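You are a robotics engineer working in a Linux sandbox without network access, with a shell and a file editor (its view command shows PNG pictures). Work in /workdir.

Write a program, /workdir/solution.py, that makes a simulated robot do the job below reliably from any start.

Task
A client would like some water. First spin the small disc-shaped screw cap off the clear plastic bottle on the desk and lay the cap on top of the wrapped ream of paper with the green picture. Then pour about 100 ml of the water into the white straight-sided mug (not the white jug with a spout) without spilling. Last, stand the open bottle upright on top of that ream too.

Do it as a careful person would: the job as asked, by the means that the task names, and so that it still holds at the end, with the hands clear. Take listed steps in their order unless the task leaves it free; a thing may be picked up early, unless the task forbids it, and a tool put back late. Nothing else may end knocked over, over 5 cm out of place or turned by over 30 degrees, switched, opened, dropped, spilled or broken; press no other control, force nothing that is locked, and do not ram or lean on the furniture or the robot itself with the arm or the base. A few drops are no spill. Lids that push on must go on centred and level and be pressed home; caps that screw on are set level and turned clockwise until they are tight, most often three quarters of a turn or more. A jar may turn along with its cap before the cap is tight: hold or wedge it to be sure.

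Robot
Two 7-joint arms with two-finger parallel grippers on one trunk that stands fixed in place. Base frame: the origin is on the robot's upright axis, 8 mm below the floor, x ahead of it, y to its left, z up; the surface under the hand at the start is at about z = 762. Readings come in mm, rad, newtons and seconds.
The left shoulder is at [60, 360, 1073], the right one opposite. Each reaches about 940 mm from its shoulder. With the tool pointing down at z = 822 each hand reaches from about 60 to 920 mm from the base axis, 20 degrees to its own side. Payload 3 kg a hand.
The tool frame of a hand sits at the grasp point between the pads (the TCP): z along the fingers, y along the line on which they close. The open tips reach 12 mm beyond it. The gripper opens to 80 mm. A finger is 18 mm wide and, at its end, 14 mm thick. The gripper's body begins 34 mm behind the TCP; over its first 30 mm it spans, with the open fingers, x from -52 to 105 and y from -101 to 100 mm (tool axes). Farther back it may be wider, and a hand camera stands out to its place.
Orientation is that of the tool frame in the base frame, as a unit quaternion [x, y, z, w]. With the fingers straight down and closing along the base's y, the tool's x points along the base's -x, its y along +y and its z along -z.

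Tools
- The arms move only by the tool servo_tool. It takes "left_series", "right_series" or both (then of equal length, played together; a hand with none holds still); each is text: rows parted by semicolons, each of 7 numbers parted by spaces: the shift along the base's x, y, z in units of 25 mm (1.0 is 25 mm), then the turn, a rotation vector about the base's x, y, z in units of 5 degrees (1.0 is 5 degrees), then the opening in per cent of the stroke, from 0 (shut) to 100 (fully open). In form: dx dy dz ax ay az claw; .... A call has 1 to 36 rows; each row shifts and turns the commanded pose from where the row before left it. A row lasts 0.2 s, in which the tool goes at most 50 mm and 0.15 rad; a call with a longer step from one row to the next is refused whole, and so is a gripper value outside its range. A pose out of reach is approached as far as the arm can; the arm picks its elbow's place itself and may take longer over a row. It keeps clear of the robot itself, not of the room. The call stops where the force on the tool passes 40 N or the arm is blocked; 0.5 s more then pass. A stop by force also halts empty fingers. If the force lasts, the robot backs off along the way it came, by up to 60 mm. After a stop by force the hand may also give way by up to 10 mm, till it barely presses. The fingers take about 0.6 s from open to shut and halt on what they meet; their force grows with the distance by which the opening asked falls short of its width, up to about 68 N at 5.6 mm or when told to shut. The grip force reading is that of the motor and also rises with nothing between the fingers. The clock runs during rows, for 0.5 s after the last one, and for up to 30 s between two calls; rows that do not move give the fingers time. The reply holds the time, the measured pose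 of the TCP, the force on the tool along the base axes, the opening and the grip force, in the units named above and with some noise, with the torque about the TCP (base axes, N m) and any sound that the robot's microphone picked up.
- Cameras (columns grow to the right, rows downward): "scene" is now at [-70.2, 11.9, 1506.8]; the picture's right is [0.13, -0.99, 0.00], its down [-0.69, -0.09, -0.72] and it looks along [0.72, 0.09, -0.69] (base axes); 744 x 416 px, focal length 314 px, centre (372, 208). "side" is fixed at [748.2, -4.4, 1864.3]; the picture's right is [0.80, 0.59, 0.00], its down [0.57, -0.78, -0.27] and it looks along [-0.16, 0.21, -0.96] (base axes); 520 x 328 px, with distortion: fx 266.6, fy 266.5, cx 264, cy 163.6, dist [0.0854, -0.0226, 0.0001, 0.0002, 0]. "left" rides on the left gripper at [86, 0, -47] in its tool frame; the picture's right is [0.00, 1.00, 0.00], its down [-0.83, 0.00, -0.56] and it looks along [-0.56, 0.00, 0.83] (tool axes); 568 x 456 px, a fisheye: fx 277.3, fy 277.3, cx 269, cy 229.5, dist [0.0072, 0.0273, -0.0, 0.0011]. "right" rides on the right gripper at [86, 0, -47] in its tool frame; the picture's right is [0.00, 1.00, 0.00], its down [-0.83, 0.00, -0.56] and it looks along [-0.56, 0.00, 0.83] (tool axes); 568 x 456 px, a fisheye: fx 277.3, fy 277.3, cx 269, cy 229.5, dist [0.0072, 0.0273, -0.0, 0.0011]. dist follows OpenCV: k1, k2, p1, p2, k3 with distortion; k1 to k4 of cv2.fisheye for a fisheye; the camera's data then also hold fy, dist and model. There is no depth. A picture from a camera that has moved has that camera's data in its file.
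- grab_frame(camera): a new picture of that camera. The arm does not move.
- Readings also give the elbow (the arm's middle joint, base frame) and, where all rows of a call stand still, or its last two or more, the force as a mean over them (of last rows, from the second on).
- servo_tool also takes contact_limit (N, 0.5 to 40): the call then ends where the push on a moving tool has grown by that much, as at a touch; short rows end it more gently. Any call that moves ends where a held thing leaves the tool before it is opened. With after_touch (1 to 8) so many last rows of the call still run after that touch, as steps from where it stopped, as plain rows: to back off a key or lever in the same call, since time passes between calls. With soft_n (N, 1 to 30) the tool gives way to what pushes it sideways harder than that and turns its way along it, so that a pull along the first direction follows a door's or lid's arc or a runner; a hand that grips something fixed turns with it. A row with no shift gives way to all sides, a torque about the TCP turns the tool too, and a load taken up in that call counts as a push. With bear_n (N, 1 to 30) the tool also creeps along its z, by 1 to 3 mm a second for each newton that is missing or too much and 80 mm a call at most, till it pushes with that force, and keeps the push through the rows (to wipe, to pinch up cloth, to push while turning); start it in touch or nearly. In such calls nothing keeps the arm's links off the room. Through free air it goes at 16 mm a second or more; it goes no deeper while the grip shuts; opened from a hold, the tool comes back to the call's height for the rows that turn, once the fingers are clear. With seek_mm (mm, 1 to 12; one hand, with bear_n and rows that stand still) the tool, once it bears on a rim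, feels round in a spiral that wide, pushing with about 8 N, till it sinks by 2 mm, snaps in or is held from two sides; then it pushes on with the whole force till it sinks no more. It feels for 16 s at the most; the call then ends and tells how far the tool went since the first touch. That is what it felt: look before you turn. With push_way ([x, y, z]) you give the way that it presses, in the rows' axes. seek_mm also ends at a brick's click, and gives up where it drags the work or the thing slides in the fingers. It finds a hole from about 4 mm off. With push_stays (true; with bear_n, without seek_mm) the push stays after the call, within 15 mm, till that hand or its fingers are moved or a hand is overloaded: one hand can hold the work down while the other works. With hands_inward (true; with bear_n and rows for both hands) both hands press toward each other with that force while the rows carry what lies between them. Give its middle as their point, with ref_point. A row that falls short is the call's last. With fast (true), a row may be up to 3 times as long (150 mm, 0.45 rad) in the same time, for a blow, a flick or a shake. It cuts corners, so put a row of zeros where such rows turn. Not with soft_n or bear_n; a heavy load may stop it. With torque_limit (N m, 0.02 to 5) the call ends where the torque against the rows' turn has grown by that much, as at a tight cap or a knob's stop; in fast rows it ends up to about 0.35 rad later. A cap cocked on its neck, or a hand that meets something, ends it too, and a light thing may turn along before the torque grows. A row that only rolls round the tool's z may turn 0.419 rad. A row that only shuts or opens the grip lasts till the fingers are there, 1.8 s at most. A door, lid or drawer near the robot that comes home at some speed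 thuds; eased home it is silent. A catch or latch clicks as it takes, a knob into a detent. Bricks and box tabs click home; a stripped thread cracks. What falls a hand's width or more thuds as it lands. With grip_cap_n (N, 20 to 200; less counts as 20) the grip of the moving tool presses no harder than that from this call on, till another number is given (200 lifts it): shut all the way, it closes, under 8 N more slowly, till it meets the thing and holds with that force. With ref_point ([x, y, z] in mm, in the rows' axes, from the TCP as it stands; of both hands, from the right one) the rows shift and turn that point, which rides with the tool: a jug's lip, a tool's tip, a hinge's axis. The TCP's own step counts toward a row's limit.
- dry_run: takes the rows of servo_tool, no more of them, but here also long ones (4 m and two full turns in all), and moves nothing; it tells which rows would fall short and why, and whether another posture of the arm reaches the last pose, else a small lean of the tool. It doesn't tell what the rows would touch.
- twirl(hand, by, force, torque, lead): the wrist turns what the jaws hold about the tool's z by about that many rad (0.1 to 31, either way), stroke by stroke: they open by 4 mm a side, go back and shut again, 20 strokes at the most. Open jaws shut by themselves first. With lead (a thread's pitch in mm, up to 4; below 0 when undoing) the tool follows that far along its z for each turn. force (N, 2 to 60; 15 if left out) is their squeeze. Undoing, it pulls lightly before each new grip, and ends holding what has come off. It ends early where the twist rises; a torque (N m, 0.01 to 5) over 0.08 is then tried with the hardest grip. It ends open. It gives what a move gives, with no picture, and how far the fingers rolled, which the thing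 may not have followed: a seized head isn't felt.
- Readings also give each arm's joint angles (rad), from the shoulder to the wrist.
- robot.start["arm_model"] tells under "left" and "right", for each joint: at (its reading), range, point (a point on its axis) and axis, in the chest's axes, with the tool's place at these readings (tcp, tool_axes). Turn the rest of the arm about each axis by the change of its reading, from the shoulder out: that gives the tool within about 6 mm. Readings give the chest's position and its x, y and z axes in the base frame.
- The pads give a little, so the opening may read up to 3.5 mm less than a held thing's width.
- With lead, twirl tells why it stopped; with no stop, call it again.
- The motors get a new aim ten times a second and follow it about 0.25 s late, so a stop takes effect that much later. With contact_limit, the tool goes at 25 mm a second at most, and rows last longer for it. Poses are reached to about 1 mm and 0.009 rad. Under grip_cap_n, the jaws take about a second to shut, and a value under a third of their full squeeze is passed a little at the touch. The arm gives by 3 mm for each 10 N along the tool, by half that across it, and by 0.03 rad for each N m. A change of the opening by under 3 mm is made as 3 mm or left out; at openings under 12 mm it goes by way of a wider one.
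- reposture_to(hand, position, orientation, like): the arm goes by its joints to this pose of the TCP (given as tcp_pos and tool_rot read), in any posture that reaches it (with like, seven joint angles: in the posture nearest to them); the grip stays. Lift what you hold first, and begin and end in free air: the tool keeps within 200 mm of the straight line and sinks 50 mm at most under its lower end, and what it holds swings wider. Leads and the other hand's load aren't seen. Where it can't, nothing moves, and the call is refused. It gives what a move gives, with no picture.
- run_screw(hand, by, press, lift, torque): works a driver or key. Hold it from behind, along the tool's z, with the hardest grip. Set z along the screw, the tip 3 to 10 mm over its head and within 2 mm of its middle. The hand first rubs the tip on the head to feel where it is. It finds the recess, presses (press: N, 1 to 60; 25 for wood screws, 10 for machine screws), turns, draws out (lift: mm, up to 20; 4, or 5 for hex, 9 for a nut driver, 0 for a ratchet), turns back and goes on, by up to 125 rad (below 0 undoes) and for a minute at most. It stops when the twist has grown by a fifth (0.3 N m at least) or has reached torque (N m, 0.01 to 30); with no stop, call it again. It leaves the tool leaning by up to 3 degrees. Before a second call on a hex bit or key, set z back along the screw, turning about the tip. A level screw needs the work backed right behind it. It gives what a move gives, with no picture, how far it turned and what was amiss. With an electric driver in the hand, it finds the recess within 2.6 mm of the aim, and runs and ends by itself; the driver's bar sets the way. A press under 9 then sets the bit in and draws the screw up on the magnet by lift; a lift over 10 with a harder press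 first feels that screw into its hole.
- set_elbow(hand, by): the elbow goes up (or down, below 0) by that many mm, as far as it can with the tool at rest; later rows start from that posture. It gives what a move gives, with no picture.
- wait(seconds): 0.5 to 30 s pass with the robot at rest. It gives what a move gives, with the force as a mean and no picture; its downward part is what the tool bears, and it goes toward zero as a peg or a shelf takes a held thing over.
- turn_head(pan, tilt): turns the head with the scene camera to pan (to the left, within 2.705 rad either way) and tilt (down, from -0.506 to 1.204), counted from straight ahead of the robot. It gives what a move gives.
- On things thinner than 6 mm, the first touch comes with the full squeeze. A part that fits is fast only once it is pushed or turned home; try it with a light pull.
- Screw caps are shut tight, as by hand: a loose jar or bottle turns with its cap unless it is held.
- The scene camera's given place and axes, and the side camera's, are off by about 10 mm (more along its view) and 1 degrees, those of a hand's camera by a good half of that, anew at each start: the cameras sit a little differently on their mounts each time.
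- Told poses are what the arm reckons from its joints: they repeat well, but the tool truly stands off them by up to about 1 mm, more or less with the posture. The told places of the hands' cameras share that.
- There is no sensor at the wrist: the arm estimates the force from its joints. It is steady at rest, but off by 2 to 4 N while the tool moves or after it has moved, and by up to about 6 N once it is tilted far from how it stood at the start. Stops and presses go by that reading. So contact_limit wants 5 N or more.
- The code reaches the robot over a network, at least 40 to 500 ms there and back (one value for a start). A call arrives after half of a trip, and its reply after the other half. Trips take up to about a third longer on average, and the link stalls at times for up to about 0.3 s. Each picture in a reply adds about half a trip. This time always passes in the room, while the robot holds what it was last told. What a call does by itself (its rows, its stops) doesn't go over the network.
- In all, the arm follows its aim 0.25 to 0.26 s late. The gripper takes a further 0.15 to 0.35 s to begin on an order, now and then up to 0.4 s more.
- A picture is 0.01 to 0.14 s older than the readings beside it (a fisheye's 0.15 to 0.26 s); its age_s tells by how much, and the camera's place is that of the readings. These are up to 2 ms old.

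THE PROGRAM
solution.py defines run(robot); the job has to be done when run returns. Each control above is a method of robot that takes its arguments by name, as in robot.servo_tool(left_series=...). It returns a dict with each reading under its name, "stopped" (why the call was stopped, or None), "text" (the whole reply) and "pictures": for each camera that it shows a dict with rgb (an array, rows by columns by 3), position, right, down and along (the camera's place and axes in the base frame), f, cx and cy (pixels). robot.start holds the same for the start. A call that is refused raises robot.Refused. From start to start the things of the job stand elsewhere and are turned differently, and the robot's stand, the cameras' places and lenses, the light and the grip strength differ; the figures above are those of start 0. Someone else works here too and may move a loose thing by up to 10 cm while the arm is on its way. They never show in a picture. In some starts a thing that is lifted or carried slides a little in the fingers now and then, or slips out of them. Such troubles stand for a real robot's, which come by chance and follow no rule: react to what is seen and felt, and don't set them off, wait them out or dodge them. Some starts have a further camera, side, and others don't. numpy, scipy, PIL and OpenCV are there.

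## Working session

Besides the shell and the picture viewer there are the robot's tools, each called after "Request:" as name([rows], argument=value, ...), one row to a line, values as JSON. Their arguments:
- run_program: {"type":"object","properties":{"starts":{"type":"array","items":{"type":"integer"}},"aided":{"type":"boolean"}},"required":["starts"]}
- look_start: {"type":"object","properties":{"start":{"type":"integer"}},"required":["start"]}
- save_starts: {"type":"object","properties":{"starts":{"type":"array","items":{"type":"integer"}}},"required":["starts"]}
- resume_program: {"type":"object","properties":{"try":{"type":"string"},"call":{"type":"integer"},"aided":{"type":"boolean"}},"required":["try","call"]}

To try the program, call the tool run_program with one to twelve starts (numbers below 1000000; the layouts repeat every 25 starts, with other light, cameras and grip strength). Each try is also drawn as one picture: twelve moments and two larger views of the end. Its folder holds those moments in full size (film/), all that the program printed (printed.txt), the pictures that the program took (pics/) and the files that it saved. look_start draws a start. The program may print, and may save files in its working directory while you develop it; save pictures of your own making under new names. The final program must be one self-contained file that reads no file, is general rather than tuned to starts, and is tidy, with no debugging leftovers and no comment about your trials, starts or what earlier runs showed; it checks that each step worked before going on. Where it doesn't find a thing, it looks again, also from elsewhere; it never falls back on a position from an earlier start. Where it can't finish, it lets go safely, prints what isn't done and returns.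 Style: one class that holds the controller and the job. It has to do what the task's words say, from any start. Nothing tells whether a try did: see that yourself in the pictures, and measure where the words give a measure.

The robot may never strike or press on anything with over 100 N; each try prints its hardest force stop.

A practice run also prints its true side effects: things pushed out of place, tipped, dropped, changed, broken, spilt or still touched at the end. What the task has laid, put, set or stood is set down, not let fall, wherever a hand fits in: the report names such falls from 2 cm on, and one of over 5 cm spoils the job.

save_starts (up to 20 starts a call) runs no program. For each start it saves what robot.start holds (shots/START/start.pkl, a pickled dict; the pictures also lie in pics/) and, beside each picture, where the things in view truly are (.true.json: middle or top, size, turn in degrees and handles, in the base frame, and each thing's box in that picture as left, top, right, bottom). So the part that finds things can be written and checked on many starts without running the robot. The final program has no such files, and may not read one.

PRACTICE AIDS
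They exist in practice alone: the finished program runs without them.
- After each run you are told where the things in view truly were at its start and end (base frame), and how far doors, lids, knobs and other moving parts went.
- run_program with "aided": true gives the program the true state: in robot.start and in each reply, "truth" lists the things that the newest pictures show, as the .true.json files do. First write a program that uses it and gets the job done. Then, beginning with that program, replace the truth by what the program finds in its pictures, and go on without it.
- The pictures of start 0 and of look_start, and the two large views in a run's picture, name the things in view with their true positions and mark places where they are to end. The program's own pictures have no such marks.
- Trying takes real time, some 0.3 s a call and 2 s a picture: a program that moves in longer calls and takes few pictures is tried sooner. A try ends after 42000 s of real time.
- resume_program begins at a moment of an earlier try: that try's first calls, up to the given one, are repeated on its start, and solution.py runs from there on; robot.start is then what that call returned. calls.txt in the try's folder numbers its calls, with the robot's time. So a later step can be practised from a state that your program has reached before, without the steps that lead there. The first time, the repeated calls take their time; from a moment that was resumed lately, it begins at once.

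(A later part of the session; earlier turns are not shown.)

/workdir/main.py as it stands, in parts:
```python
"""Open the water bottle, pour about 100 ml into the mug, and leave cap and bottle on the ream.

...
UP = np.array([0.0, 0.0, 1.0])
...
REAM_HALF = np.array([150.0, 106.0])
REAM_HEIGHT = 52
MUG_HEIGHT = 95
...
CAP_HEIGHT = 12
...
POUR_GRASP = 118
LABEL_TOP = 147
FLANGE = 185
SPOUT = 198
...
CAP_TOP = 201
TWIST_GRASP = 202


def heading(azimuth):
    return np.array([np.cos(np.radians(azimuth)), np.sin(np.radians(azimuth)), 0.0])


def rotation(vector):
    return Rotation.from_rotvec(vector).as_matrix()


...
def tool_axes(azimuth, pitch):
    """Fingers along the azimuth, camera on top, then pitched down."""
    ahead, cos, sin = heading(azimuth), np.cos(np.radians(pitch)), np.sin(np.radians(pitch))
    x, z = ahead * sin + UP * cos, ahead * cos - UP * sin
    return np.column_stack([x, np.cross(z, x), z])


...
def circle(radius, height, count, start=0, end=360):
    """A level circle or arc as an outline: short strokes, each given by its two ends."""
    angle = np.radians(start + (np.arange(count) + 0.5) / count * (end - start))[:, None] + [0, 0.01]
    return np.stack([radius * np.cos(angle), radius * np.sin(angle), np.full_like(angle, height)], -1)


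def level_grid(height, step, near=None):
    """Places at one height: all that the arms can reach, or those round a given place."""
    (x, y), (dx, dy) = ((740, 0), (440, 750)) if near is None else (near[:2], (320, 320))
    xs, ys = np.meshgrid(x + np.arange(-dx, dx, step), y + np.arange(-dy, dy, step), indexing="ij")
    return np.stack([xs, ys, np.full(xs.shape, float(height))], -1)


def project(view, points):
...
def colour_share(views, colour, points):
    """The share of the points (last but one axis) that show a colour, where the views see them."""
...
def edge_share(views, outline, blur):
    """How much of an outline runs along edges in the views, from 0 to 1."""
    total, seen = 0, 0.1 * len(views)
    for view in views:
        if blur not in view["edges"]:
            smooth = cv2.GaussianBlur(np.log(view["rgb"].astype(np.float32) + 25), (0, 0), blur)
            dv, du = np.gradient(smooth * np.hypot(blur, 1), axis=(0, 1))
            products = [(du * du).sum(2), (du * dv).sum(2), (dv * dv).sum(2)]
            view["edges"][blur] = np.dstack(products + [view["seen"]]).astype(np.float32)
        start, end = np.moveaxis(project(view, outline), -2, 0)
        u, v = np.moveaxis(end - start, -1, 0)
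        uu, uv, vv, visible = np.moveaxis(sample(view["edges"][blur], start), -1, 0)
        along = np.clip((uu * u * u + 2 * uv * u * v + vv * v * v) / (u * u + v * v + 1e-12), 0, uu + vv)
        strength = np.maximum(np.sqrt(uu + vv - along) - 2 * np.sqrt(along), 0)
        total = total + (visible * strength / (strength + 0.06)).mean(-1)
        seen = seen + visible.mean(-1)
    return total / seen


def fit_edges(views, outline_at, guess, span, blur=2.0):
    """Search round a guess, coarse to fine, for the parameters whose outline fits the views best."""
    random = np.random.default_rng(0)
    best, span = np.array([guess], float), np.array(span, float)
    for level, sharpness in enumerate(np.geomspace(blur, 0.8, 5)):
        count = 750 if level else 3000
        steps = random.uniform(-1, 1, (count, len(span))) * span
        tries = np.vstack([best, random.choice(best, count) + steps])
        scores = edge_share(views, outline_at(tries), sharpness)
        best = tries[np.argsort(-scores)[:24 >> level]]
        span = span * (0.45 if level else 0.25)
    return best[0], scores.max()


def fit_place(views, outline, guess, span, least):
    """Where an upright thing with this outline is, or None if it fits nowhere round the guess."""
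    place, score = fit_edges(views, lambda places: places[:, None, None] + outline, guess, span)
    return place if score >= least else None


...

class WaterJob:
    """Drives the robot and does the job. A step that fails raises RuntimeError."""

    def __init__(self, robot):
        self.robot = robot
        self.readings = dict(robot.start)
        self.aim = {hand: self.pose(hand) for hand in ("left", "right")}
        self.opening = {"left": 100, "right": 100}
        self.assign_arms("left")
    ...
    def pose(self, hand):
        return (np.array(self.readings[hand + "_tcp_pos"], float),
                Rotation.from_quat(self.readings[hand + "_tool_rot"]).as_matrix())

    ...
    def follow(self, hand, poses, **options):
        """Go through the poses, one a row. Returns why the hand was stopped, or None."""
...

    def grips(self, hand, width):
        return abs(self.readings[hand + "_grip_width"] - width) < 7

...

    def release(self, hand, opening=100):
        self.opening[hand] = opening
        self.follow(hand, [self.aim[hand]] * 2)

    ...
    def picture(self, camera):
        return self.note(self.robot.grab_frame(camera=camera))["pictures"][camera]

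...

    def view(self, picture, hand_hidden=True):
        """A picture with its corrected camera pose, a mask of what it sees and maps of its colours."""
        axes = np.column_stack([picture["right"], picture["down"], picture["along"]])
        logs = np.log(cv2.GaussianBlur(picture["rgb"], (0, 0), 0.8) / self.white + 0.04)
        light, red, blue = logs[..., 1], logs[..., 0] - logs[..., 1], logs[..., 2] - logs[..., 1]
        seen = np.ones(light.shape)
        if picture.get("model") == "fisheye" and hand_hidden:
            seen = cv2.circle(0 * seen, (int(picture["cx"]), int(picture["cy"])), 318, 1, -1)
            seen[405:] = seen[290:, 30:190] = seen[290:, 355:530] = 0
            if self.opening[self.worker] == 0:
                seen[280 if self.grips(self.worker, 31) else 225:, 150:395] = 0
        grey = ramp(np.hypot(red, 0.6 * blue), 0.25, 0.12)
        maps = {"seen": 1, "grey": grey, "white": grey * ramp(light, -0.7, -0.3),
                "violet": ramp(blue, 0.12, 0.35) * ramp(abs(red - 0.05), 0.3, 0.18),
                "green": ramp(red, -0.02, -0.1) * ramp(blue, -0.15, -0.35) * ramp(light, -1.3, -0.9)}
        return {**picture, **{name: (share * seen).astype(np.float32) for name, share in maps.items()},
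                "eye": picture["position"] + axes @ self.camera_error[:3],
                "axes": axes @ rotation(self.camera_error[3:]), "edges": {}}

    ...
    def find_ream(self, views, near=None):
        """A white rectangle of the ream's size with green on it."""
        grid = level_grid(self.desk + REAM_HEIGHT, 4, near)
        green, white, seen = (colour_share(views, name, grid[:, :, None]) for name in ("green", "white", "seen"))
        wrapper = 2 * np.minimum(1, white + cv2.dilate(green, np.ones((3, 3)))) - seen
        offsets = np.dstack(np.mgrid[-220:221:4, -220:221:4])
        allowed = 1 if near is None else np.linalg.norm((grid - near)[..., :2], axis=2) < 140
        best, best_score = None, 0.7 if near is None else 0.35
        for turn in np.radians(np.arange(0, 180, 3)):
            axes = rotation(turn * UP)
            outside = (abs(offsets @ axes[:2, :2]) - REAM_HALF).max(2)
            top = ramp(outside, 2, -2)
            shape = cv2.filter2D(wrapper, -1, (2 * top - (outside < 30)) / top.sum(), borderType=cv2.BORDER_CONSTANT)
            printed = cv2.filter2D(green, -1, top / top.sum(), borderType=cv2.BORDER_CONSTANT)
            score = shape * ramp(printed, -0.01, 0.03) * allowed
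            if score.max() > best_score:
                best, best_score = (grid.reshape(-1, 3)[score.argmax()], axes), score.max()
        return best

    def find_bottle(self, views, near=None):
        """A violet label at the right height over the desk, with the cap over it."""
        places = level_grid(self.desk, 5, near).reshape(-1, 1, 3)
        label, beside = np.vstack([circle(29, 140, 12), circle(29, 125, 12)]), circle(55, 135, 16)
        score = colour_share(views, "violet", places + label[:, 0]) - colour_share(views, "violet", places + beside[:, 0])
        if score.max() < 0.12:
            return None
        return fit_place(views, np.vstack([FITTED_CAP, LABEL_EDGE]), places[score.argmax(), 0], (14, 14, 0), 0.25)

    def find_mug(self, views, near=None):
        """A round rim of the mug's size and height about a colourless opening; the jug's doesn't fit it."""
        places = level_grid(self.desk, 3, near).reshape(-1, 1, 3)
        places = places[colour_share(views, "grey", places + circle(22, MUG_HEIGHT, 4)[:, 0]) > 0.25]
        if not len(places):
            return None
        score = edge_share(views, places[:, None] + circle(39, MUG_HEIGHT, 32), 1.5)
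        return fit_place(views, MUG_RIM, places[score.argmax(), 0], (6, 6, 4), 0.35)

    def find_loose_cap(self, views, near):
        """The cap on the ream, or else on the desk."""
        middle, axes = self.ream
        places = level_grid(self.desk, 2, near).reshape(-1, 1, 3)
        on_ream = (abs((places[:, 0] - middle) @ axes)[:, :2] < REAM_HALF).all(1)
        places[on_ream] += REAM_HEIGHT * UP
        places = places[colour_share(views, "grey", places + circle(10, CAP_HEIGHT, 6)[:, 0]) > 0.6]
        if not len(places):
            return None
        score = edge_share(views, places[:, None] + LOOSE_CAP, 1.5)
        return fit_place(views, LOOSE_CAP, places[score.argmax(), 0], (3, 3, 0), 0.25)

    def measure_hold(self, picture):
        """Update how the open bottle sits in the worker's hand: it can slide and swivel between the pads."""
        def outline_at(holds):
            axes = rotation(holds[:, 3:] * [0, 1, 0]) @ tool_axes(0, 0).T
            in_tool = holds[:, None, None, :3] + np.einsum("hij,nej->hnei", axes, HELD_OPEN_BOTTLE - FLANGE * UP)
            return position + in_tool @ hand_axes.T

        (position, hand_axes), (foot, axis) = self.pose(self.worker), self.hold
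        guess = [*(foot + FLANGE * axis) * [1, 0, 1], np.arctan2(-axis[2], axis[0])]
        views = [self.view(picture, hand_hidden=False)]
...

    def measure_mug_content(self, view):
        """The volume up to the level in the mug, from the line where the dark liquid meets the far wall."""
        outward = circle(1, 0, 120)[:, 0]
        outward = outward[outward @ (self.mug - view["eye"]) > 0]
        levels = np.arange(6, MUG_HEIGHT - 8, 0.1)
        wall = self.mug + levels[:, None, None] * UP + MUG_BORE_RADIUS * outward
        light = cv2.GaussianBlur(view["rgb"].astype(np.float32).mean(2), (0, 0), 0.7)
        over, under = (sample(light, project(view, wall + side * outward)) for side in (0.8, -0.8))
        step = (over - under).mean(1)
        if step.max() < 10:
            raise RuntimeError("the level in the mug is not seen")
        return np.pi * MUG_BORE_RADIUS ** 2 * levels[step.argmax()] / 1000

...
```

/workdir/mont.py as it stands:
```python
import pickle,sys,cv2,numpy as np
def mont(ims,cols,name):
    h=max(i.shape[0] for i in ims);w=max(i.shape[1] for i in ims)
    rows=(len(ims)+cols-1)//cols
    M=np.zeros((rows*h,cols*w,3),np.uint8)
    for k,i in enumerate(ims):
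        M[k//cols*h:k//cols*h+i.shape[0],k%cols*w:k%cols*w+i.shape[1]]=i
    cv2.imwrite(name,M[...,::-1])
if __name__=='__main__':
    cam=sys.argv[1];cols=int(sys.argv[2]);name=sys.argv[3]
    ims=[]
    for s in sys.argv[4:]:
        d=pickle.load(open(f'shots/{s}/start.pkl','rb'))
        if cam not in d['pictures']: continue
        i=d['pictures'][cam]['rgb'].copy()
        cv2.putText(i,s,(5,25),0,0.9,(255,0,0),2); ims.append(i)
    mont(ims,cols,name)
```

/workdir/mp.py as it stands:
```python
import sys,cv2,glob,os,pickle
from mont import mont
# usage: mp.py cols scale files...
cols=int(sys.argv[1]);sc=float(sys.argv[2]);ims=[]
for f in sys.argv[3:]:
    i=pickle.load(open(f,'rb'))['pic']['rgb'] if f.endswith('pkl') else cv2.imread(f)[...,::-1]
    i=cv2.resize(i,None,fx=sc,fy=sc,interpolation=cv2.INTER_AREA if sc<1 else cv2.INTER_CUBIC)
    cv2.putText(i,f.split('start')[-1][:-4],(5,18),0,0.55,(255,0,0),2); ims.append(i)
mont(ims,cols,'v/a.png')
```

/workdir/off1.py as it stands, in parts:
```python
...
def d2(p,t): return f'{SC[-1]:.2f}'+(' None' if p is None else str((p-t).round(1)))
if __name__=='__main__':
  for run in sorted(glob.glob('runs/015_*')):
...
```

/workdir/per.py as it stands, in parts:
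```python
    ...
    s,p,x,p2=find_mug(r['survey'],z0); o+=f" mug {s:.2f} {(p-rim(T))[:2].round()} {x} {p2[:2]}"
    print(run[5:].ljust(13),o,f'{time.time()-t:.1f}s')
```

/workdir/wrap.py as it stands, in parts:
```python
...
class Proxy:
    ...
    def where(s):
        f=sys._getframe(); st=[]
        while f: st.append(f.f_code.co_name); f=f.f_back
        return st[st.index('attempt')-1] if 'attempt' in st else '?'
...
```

View /workdir/v/a.png

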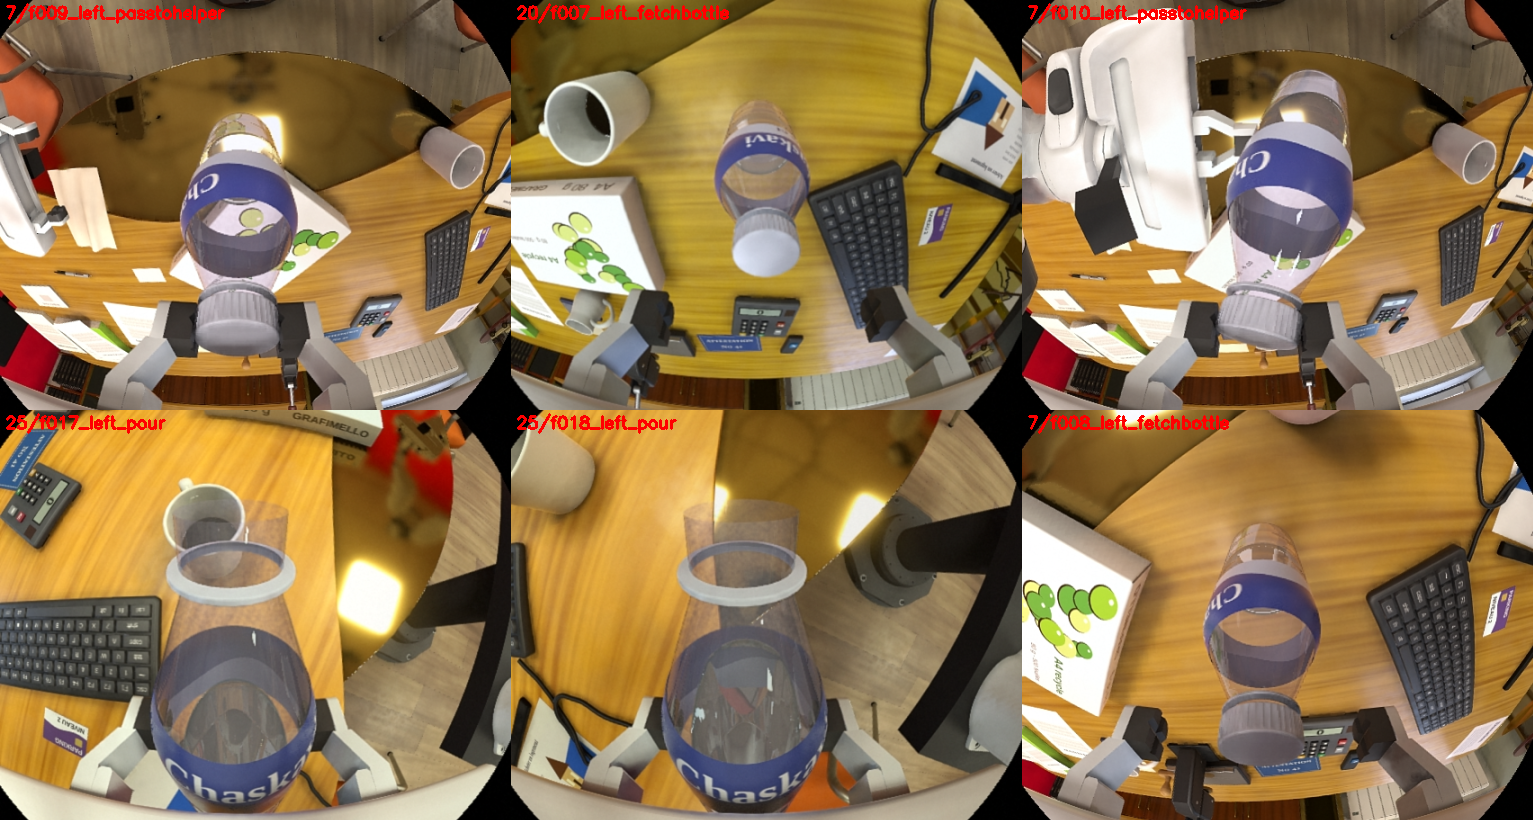

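```bash
cd /workdir && cat vis.py | head -50; cat > ofl.py <<'E'
"""offline helpers on wrap's pkl frames"""
import pickle,glob,numpy as np,cv2,types
import main as M
from mont import mont
np.set_printoptions(precision=1,suppress=True,linewidth=220)
def load(f):
    d=pickle.load(open(f,'rb')); j=M.WaterJob.__new__(M.WaterJob); j.__dict__.update(d['job']); j.readings=d['state']; j.robot=None
    return j,d['pic'],d['truth']
def frames(run,step): return sorted(glob.glob(f'{run}/f*_{step}.pkl'))
def foot(T):
    return np.array(T['water bottle']['centre'])-[0,0,99]
def rimfoot(T):
    m=T['mug']; return np.array([*(np.array(m['centre'])-19*M.heading(m['yaw']))[:2],m['foot_top_z'][0]])
def draw(view,outlines,scale=2,crop=True,label=''):
    im=cv2.resize(view['rgb'],None,fx=scale,fy=scale,interpolation=cv2.INTER_CUBIC).copy(); allp=[]
    for o,c in zip(outlines,[(255,0,0),(0,255,0),(0,255,255),(255,0,255)]*3):
        p=(M.project(view,o[:,0] if o.ndim==3 else o)+.5)*scale-.5; allp.append(p)
        for u in p: cv2.circle(im,(int(u[0]*4),int(u[1]*4)),4,c,-1,cv2.LINE_AA,2)
    if crop:
        p=np.vstack(allp); lo=np.maximum(p.min(0)-40,0).astype(int); hi=(p.max(0)+40).astype(int); im=im[lo[1]:hi[1],lo[0]:hi[0]].copy()
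    cv2.putText(im,label,(3,14),0,0.45,(255,0,0),1); return im
E
python3 - <<'E'
from ofl import *
j,p,T=load(frames('runs/017_start2','pour')[-1]); print(T['mug']); print(T['water bottle'])
# accumulate edge score over (r,z) for circles about the bottle's axis
R=np.arange(22,38,.25); Z=np.arange(0,160,.5)
for name,sel in (('top',lambda r:frames(r,'fetchbottle')[:3]+frames(r,'passtohelper')[:1]),):
    acc=0
    for run in sorted(glob.glob('runs/01[67]_*')):
        if 'start20' in run: continue
        for f in sel(run):
            j,p,T=load(f); v=j.view(p)
            b,s=M.fit_edges([v],lambda P:P[:,None,None]+M.LABEL_EDGE,foot(T),(3,3,0))
            o=np.array([[M.circle(r,z,40) for r in R] for z in Z[160:]]) if np.isscalar(acc) else o
            acc=acc+M.edge_share([v],b+o,0.8)
    acc/=60
    from scipy.ndimage import maximum_filter
    for i,k in zip(*np.where((acc==maximum_filter(acc,9))&(acc>.15))): print(name,Z[160+i],R[k],round(acc[i,k],2))
E
python3 mp.py 3 0.9 runs/017_start2/f015* runs/017_start2/f009* $(ls runs/017_start0/film/* | tail -1); ls runs/017_start0/film/
```

```text
import numpy as np, cv2, pickle, glob, time, itertools
from scipy.optimize import minimize
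from dev import rv, UP, hd, L, unit
np.set_printoptions(precision=2,suppress=True,linewidth=200)
def mkview(p,c=np.zeros(6)):
    X=np.column_stack([p['right'],p['down'],p['along']])
    return dict(p,eye=p['position']+X@c[:3],axes=X@rv(c[3:6]),J={})
def project(v,P):
    x,y,z=np.moveaxis((P-v['eye'])@v['axes'],-1,0); r=np.hypot(x,y)+1e-9; t=np.arctan2(r,z)
    b=t*np.polyval([*v['dist'][::-1],1],t*t) if v.get('model')=='fisheye' else np.tan(np.minimum(t,1.4))
    return np.stack([v['cx']+v['f']*b*x/r,v['cy']+v['f']*b*y/r],-1)
def pick(img,uv):
    m=uv.reshape(-1,2).astype(np.float32); n=len(m); m=np.resize(m,(n//1024+1,1024,2))
    return cv2.remap(img,m,None,cv2.INTER_LINEAR).reshape(m.shape[0]*1024,-1)[:n].reshape(uv.shape[:-1]+img.shape[2:])
def tensor(v,s):
    if s not in v['J']:
        im=cv2.GaussianBlur(np.log(v['rgb'].astype(np.float32)+25),(0,0),s); gy,gx=np.gradient(im*np.hypot(s,1),axis=(0,1))
        v['J'][s]=np.dstack([(gx*gx).sum(2),(gx*gy).sum(2),(gy*gy).sum(2)]).astype(np.float32)
    return v['J'][s]
def circle(r,z,n=48,a0=0,a1=2*np.pi):
    a=a0+(np.arange(n)+.5)/n*(a1-a0); return np.c_[r*np.cos(a),r*np.sin(a),0*a+z],np.c_[-np.sin(a),np.cos(a),0*a]
def edge(v,P,T,s,sat=.06):
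    uv=project(v,P); t=project(v,P+T)-uv; t/=np.linalg.norm(t,axis=-1,keepdims=True); a,b,c=np.moveaxis(pick(tensor(v,s),uv),-1,0)
    al=np.maximum(a*t[...,0]**2+2*b*t[...,0]*t[...,1]+c*t[...,1]**2,0); e=np.maximum(np.sqrt(np.maximum(a+c-al,0))-2*np.sqrt(al),0)
    return e/(e+sat)
def crop(v,pts,W=300,sc=None,col=(0,255,0),pad=25):
    uv=project(v,np.vstack(pts)); c=(uv.max(0)+uv.min(0))/2; sc=sc or W/(np.ptp(uv,axis=0).max()+pad)
    M=np.array([[sc,0,W/2-sc*c[0]],[0,sc,W/2-sc*c[1]]]); im=cv2.warpAffine(v['rgb'],M,(W,W),flags=cv2.INTER_CUBIC)
    for u in uv@M[:,:2].T+M[:,2]: cv2.circle(im,tuple(int(x*16) for x in u),12,col,-1,cv2.LINE_AA,4)
    return im
def load(run):
    c=L(run+'/cal.pk'); out={}
    for f in sorted(glob.glob(run+'/f0*.pkl')):
        d=L(f); tag=f[:-4].split('_')[-1]; cam=f.split('_')[-2]
        v=mkview(d['pic'],c if cam!='scene' else np.zeros(6)); v['truth']=d['truth']; v['state']=d['state']; v['cam']=cam
        out.setdefault(tag+('S' if cam=='scene' else ''),[]).append(v)
    return out
{'name': 'mug', 'centre': [665.0, 149.0, 803.0], 'size': [116.0, 78.0, 95.0], 'yaw': -89.0, 'tilt': 0, 'foot_top_z': [756.0, 851.0], 'handles': [[665.0, 95.0, 811.0]]}
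{'name': 'water bottle', 'centre': [616.0, 267.0, 882.0], 'size': [66.0, 66.0, 198.0], 'yaw': -147.0, 'tilt': 66, 'foot_top_z': [799.0, 964.0]}
top 80.0 30.25 0.15
top 80.0 33.75 0.16
top 82.5 26.5 0.2
top 90.0 22.25 0.21
top 103.5 33.5 0.45
top 109.0 30.0 0.41
top 124.0 33.75 0.38
top 138.0 32.0 0.29
top 147.0 27.75 0.5
00_0s.png
01_7s.png
02_24s.png
03_45s.png
04_59s.png
05_72s.png
06_85s.png
07_130s.png
08_149s.png
09_157s.png
10_175s.png
11_197s.png
```

View /workdir/v/a.png

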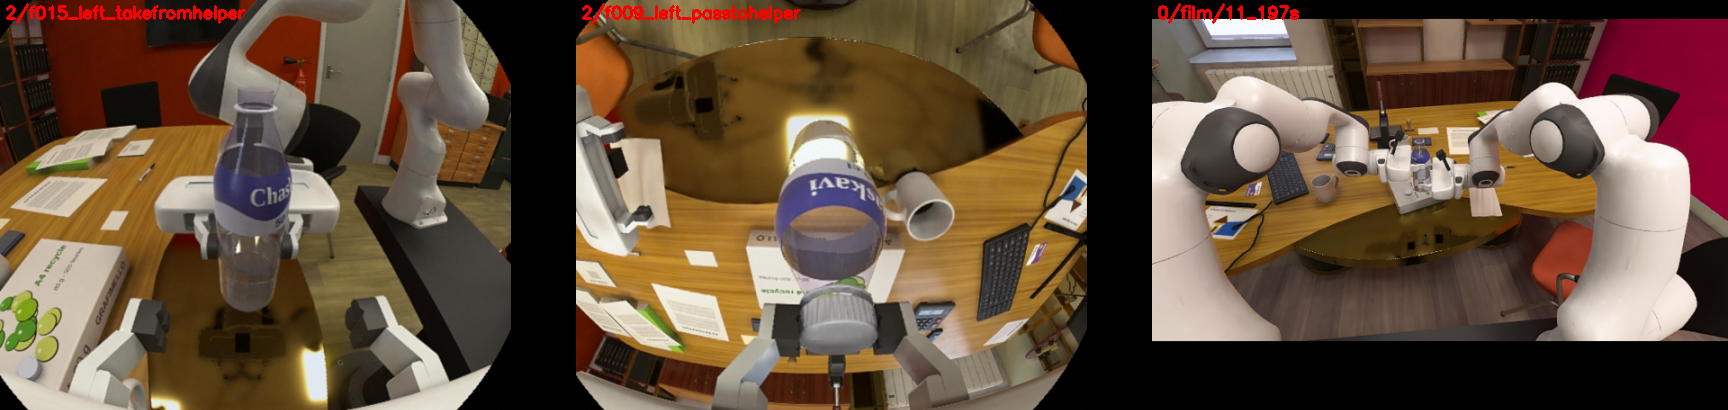

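```bash
cd /workdir && cp main.py main_v1.py && python3 - <<'E'
import re
s=open('main.py').read()
def rep(a,b,n=1):
    global s
    assert s.count(a)>=1,a
    if n: assert s.count(a)==n,(a,s.count(a))
    s=s.replace(a,b)
def block(start,end,new):
    global s
    i=s.index(start); k=s.index(end,i); s=s[:i]+new+s[k:]
block('def level_grid','def project','''def level_grid(height, step, near=None, reach=130):
    """Places at one height: all that the arms can reach, or those round a given place."""
    (x, y), (dx, dy) = ((740, 0), (440, 750)) if near is None else (near[:2], (reach, reach))
    xs, ys = np.meshgrid(x + np.arange(-dx, dx, step), y + np.arange(-dy, dy, step), indexing="ij")
    return np.stack([xs, ys, np.full(xs.shape, float(height))], -1)


''')
rep('''from 0 to 1."""
    total, seen = 0, 0.1 * len(views)''','''from 0 to 1."""
    total = seen = 0''')
rep('''        seen = seen + visible.mean(-1)
    return total / seen''','''        seen = seen + visible.mean(-1)
    return total / np.maximum(seen, 0.4 + 0.4 * len(views))''')
rep('''def fit_edges(views, outline_at, guess, span, blur=2.0):
    """Search round a guess, coarse''','''def fit_edges(views, outline_at, guesses, span, blur=2.0):
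    """Search round guesses, coarse''')
rep('np.array([guess], float), np.array(span, float)','np.atleast_2d(guesses), np.array(span, float)')
block('def fit_place','class WaterJob','''def fit_place(views, outline, guesses, span, least):
    """Where an upright thing with this outline is, or None if it fits nowhere round the guesses."""
    place, score = fit_edges(views, lambda places: places[:, None, None] + outline, guesses, span)
    return place if score >= least else None


def search(views, outline, places, least):
    """As fit_place, among very many places."""
    if not len(places):
        return None
    scores = edge_share(views, places[:, None, None] + outline[::3], 2.0)
    return fit_place(views, outline, places[np.argsort(-scores)[:40]], (4, 4, 2), least)


def squeezed(outline, grip_width):
    """A bottle's outline in a hand that points along x: the thin plastic gives along y."""
    return outline * [1, min(1, (grip_width + 2.5) / 66), 1]


MUG_RIM = np.vstack([circle(39.6, MUG_HEIGHT, 48), circle(35.8, MUG_HEIGHT, 32)])
LOOSE_CAP = circle(15.6, CAP_HEIGHT, 60)
LABEL = np.vstack([circle(27.7, 147, 48), circle(33.5, 103.5, 32)])
CLOSED_BOTTLE = np.vstack([LABEL, circle(15.6, CAP_TOP, 48)])
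# The arcs are those edges of the flange that the camera of a hand pointing along x sees.
OPEN_BOTTLE = np.vstack([LABEL, circle(15.9, FLANGE - 0.5, 20, 83, 277), circle(12.3, FLANGE + 1, 12, 105, 255),
                         circle(12.3, FLANGE - 0.5, 10, -70, 70), circle(15.9, FLANGE + 1, 10, -80, 80)])


''')
block('    def find_bottle','    def measure_mug_content','''    def find_bottle(self, views, near=None):
        """A violet label at the right height over the desk, with the cap over it."""
        places = level_grid(self.desk, 3, near)
        violet = colour_share(views, "violet", places[:, :, None] + circle(30, 138, 8)[:, 0])
        return search(views, CLOSED_BOTTLE, places[violet > 0.15], 0.33)

    def find_mug(self, views, near=None):
        """A round rim of the mug's size and height about a colourless opening; the jug's doesn't fit it."""
        places = level_grid(self.desk, 3, near)
        grey = colour_share(views, "grey", places[:, :, None] + circle(22, MUG_HEIGHT, 4)[:, 0])
        return search(views, MUG_RIM, places[grey > 0.25], 0.45)

    def find_loose_cap(self, views, near):
        """A small colourless disc on the ream, or else on the desk."""
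        middle, axes = self.ream
        places = level_grid(self.desk, 2, near, 250)
        places[(abs((places - middle) @ axes)[..., :2] < REAM_HALF).all(2)] += REAM_HEIGHT * UP
        grey = colour_share(views, "grey", places[:, :, None] + circle(10, CAP_HEIGHT, 6)[:, 0])
        return search(views, LOOSE_CAP, places[grey > 0.6], 0.4)

    def measure_hold(self, picture, outline):
        """Update how the bottle sits in the worker's hand: it can slide and swivel between the pads."""
        def outline_at(holds):
            axes = rotation(holds[:, 3:] * [0, 1, 0]) @ tool_axes(0, 0).T
            in_tool = holds[:, None, None, :3] + np.einsum("hij,nej->hnei", axes, outline - FLANGE * UP)
            return position + in_tool @ hand_axes.T

        (position, hand_axes), (foot, axis) = self.pose(self.worker), self.hold
        guess = [*(foot + FLANGE * axis) * [1, 0, 1], np.arctan2(-axis[2], axis[0])]
        views = [self.view(picture, load_hidden=False)]
        for span, blur in (((10, 3, 8, 0.15), 3.5), ((25, 3, 20, 0.4), 6)):
            hold, score = fit_edges(views, outline_at, guess, span, blur)
            if score > 0.33:
                axis = rotation([0, hold[3], 0])[:, 0]
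                self.hold = hold[:3] - FLANGE * axis, axis
                return
        raise RuntimeError("the bottle is not seen in the hand")

''')
rep('grid = level_grid(self.desk + REAM_HEIGHT, 4, near)','grid = level_grid(self.desk + REAM_HEIGHT, 4, near, 320)')
rep('def view(self, picture, hand_hidden=True)','def view(self, picture, load_hidden=True)')
block('        if picture.get("model") == "fisheye" and hand_hidden','        grey = ramp','''        if picture.get("model") == "fisheye":
            seen = cv2.circle(0 * seen, (int(picture["cx"]), int(picture["cy"])), 318, 1, -1)
            seen[405:] = seen[290:, 30:190] = seen[290:, 355:530] = 0
            if self.opening[self.worker] == 0:
                seen[280 if self.grips(self.worker, CAP_WIDTHS) else 225:405, 150:395] = not load_hidden
''')
rep('''TWIST_GRASP = 202
''','''TWIST_GRASP = 202

# Grip widths that count as a hold.
CAP_WIDTHS = (25, 38)
BOTTLE_WIDTHS = (48, 72)
''')
rep('LABEL_TOP = 147\n','')
block('    def grips','    def release','''    def grips(self, hand, widths):
        return widths[0] < self.readings[hand + "_grip_width"] < widths[1]

    def grip(self, hand, widths, force):
        """Shut the fingers with a limited force; raises if they don't meet something of such a width."""
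        self.opening[hand] = 0
        self.follow(hand, [self.aim[hand]] * 5, grip_cap_n=force)
        if not self.grips(hand, widths):
            raise RuntimeError(f"the {hand} hand has no proper grip")

''')
s=re.sub(r'(grips?\(self\.\w+), 31',r'\1, CAP_WIDTHS',s); s=re.sub(r'(grips?\(self\.\w+), 57',r'\1, BOTTLE_WIDTHS',s)
open('main.py','w').write(s)
E
cat > off2.py <<'E'
from ofl import *
import sys,time
last=[0]; fe=M.fit_edges
def fit(*a,**k):
    x,s=fe(*a,**k); last[:]=[s,x]; return x,s
M.fit_edges=fit
rng=np.random.default_rng(1)
def run(f,views,near,true):
    last[:]=[0,np.full(3,np.nan)]; f(views,near); return last[0],last[1]-true
def fmt(r): return f'{r[0]:.2f}({r[1][0]:.0f},{r[1][1]:.0f},{r[1][2]:.0f})'
def neg(f,views,true):
    return max(run(f,views,true+d,true)[0] for d in np.array([[175,0,0],[-175,0,0],[0,175,0],[0,-175,0]]))
if __name__=='__main__':
  for r in sorted(glob.glob(sys.argv[1])):
    F=frames(r,'fetchbottle'); j,p,T=load(F[0]); out=[r[5:].replace('start','')]
    V=[j.view(load(f)[1]) for f in frames(r,'survey')[:4]]; t=time.time()
    out+=['S',fmt(run(j.find_bottle,V,None,foot(T))),fmt(run(j.find_mug,V,None,rimfoot(T))),f'{time.time()-t:.1f}s','B']
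    for f in F[:2]:
        j,p,T=load(f); v=[j.view(p)]
        out+=[fmt(run(j.find_bottle,v,foot(T)+[*rng.uniform(-100,100,2),0],foot(T))),f'n{neg(j.find_bottle,v,foot(T)):.2f}']
    for f in frames(r,'passtohelper')[:1]:
        j,p,T=load(f); j.measure_hold(p,M.CLOSED_BOTTLE); P,A=j.pose(j.worker); out+=['H',fmt((last[0],P+A@(j.hold[0]+99*j.hold[1])-T['water bottle']['centre'])),f'{np.degrees((A@j.hold[1])[0]):.1f}/{T["water bottle"]["tilt"]}']
    for f in frames(r,'pour')[:1]:
        j,p,T=load(f); v=[j.view(p)]
        out+=['M',fmt(run(j.find_mug,v,rimfoot(T)+[*rng.uniform(-100,100,2),0],rimfoot(T))),f'n{neg(j.find_mug,v,rimfoot(T)):.2f}']
    for f in frames(r,'pour')[1:2]:
        j,p,T=load(f); j.measure_hold(p,M.squeezed(M.OPEN_BOTTLE,j.readings[j.worker+'_grip_width'])); P,A=j.pose(j.worker); out+=['O',fmt((last[0],P+A@(j.hold[0]+99*j.hold[1])-T['water bottle']['centre'])),f'{np.degrees(np.arccos((A@j.hold[1])[2])):.1f}/{T["water bottle"]["tilt"]}']
    print(*out,flush=True)
E
python3 off2.py 'runs/01[67]_*'
```

```text
016_0 S 0.59(0,0,0) 0.74(2,2,-1) 5.3s B 0.60(-0,0,1) n0.20 0.56(0,0,1) n0.25 H 0.57(0,1,1) -0.0/0 M 0.65(-0,-0,1) n0.53 O 0.57(-2,-0,0) 64.8/65
016_1 S 0.60(1,-1,-1) 0.76(-1,1,3) 5.1s B 0.59(1,-0,-1) n0.28 0.58(1,-1,-1) n0.24 H 0.55(2,0,-2) -0.5/0 M 0.68(-1,0,-1) n0.45 O 0.53(0,-0,-3) 65.0/65
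016_17 S 0.60(-2,-2,2) 0.75(-1,2,2) 5.5s B 0.65(0,-1,1) n0.18 0.63(0,0,1) n0.24 H 0.59(2,1,1) -0.4/0 M 0.67(2,2,3) n0.41 O 0.50(0,3,-0) 66.0/66
016_8 S 0.59(-0,-0,-0) 0.81(-1,-1,1) 6.5s B 0.62(0,1,-0) n0.24 0.53(0,1,-0) n0.20 H 0.53(1,1,0) 0.3/0 M 0.83(-1,-2,1) n0.32 O 0.45(-0,-0,-2) 65.0/65
017_0 S 0.60(1,-1,1) 0.74(2,1,-1) 6.0s B 0.59(1,-0,0) n0.23 0.58(1,0,0) n0.25 H 0.57(1,0,-0) 0.1/0
017_15 S 0.65(-0,-0,0) 0.77(-2,1,2) 5.0s B 0.65(0,-0,-0) n0.27 0.61(0,0,-0) n0.23 H 0.62(1,0,-1) 0.2/1 M 0.66(-1,1,0) n0.41 O 0.50(-0,-0,-1) 64.7/65
017_19 S 0.56(2,0,-0) 0.74(-1,0,1) 5.9s B 0.61(0,1,1) n0.20 0.54(0,-0,1) n0.20 H 0.56(1,-0,2) -0.4/0 M 0.63(-1,-1,1) n0.38 O 0.50(-1,-0,1) 65.2/66
017_2 S 0.60(-0,-1,-0) 0.78(0,1,1) 5.4s B 0.65(0,-1,-1) n0.29 0.60(1,-1,-1) n0.25 H 0.55(2,1,-1) -0.8/0 M 0.82(-1,-0,-1) n0.37 O 0.52(-1,-0,-2) 65.6/66
017_20 S 0.64(-0,1,-1) 0.79(-1,-0,1) 5.1s B 0.65(-1,1,2) n0.29 0.60(-1,1,2) n0.24
017_21 S 0.61(-0,-0,-1) 0.80(-0,0,-2) 4.7s B 0.62(0,-1,-2) n0.24 0.60(-0,-1,-1) n0.26 H 0.54(1,-0,-1) -0.5/0 M 0.71(-1,-0,-1) n0.46 O 0.53(-1,-0,-1) 65.8/66
017_22 S 0.65(-0,-1,-0) 0.80(0,0,-0) 5.0s B 0.62(-1,-0,1) n0.16 0.62(0,-0,-0) n0.10 H 0.57(0,-0,-0) 0.7/0 M 0.60(-1,0,1) n0.40 O 0.48(-0,0,-2) 65.5/65
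017_25 S 0.61(1,0,0) 0.76(3,1,-2) 5.1s B 0.63(2,1,-2) n0.20 0.59(1,1,-0) n0.27 H 0.63(2,1,-1) -0.5/0 M 0.57(-178,-11,2) n0.57 O 0.52(-1,0,-1) 65.1/65
017_3 S 0.58(0,0,-0) 0.72(2,2,1) 5.5s B 0.61(0,0,1) n0.21 0.55(0,0,1) n0.32 H 0.55(1,1,1) 0.4/0 M 0.74(-1,-1,1) n0.52 O 0.54(-2,1,-0) 64.8/65
017_6 S 0.55(1,0,0) 0.74(-1,2,1) 4.4s B 0.61(1,0,-1) n0.23 0.59(1,0,1) n0.32 H 0.61(1,1,0) -0.3/0 M 0.70(-1,4,1) n0.26 O 0.52(-0,2,0) 66.6/67
017_7 S 0.61(0,-1,3) 0.83(1,-0,2) 5.7s B 0.64(2,-1,1) n0.18 0.59(1,-1,2) n0.23 H 0.63(2,-1,1) -0.5/0
017_8 S 0.59(-0,-0,-1) 0.80(-1,-1,2) 6.1s B 0.62(1,1,-1) n0.25 0.56(1,1,-1) n0.20 H 0.54(1,-1,1) 0.6/0 M 0.82(-1,-2,1) n0.32 O 0.47(-2,-0,-2) 65.6/66
```

```bash
cd /workdir && python3 mp.py 3 1.0 $(for s in 2 3 8 15 22 25; do ls runs/017_start$s/f*_pour.pkl | tail -1; done)
```

```text
(no output)
```

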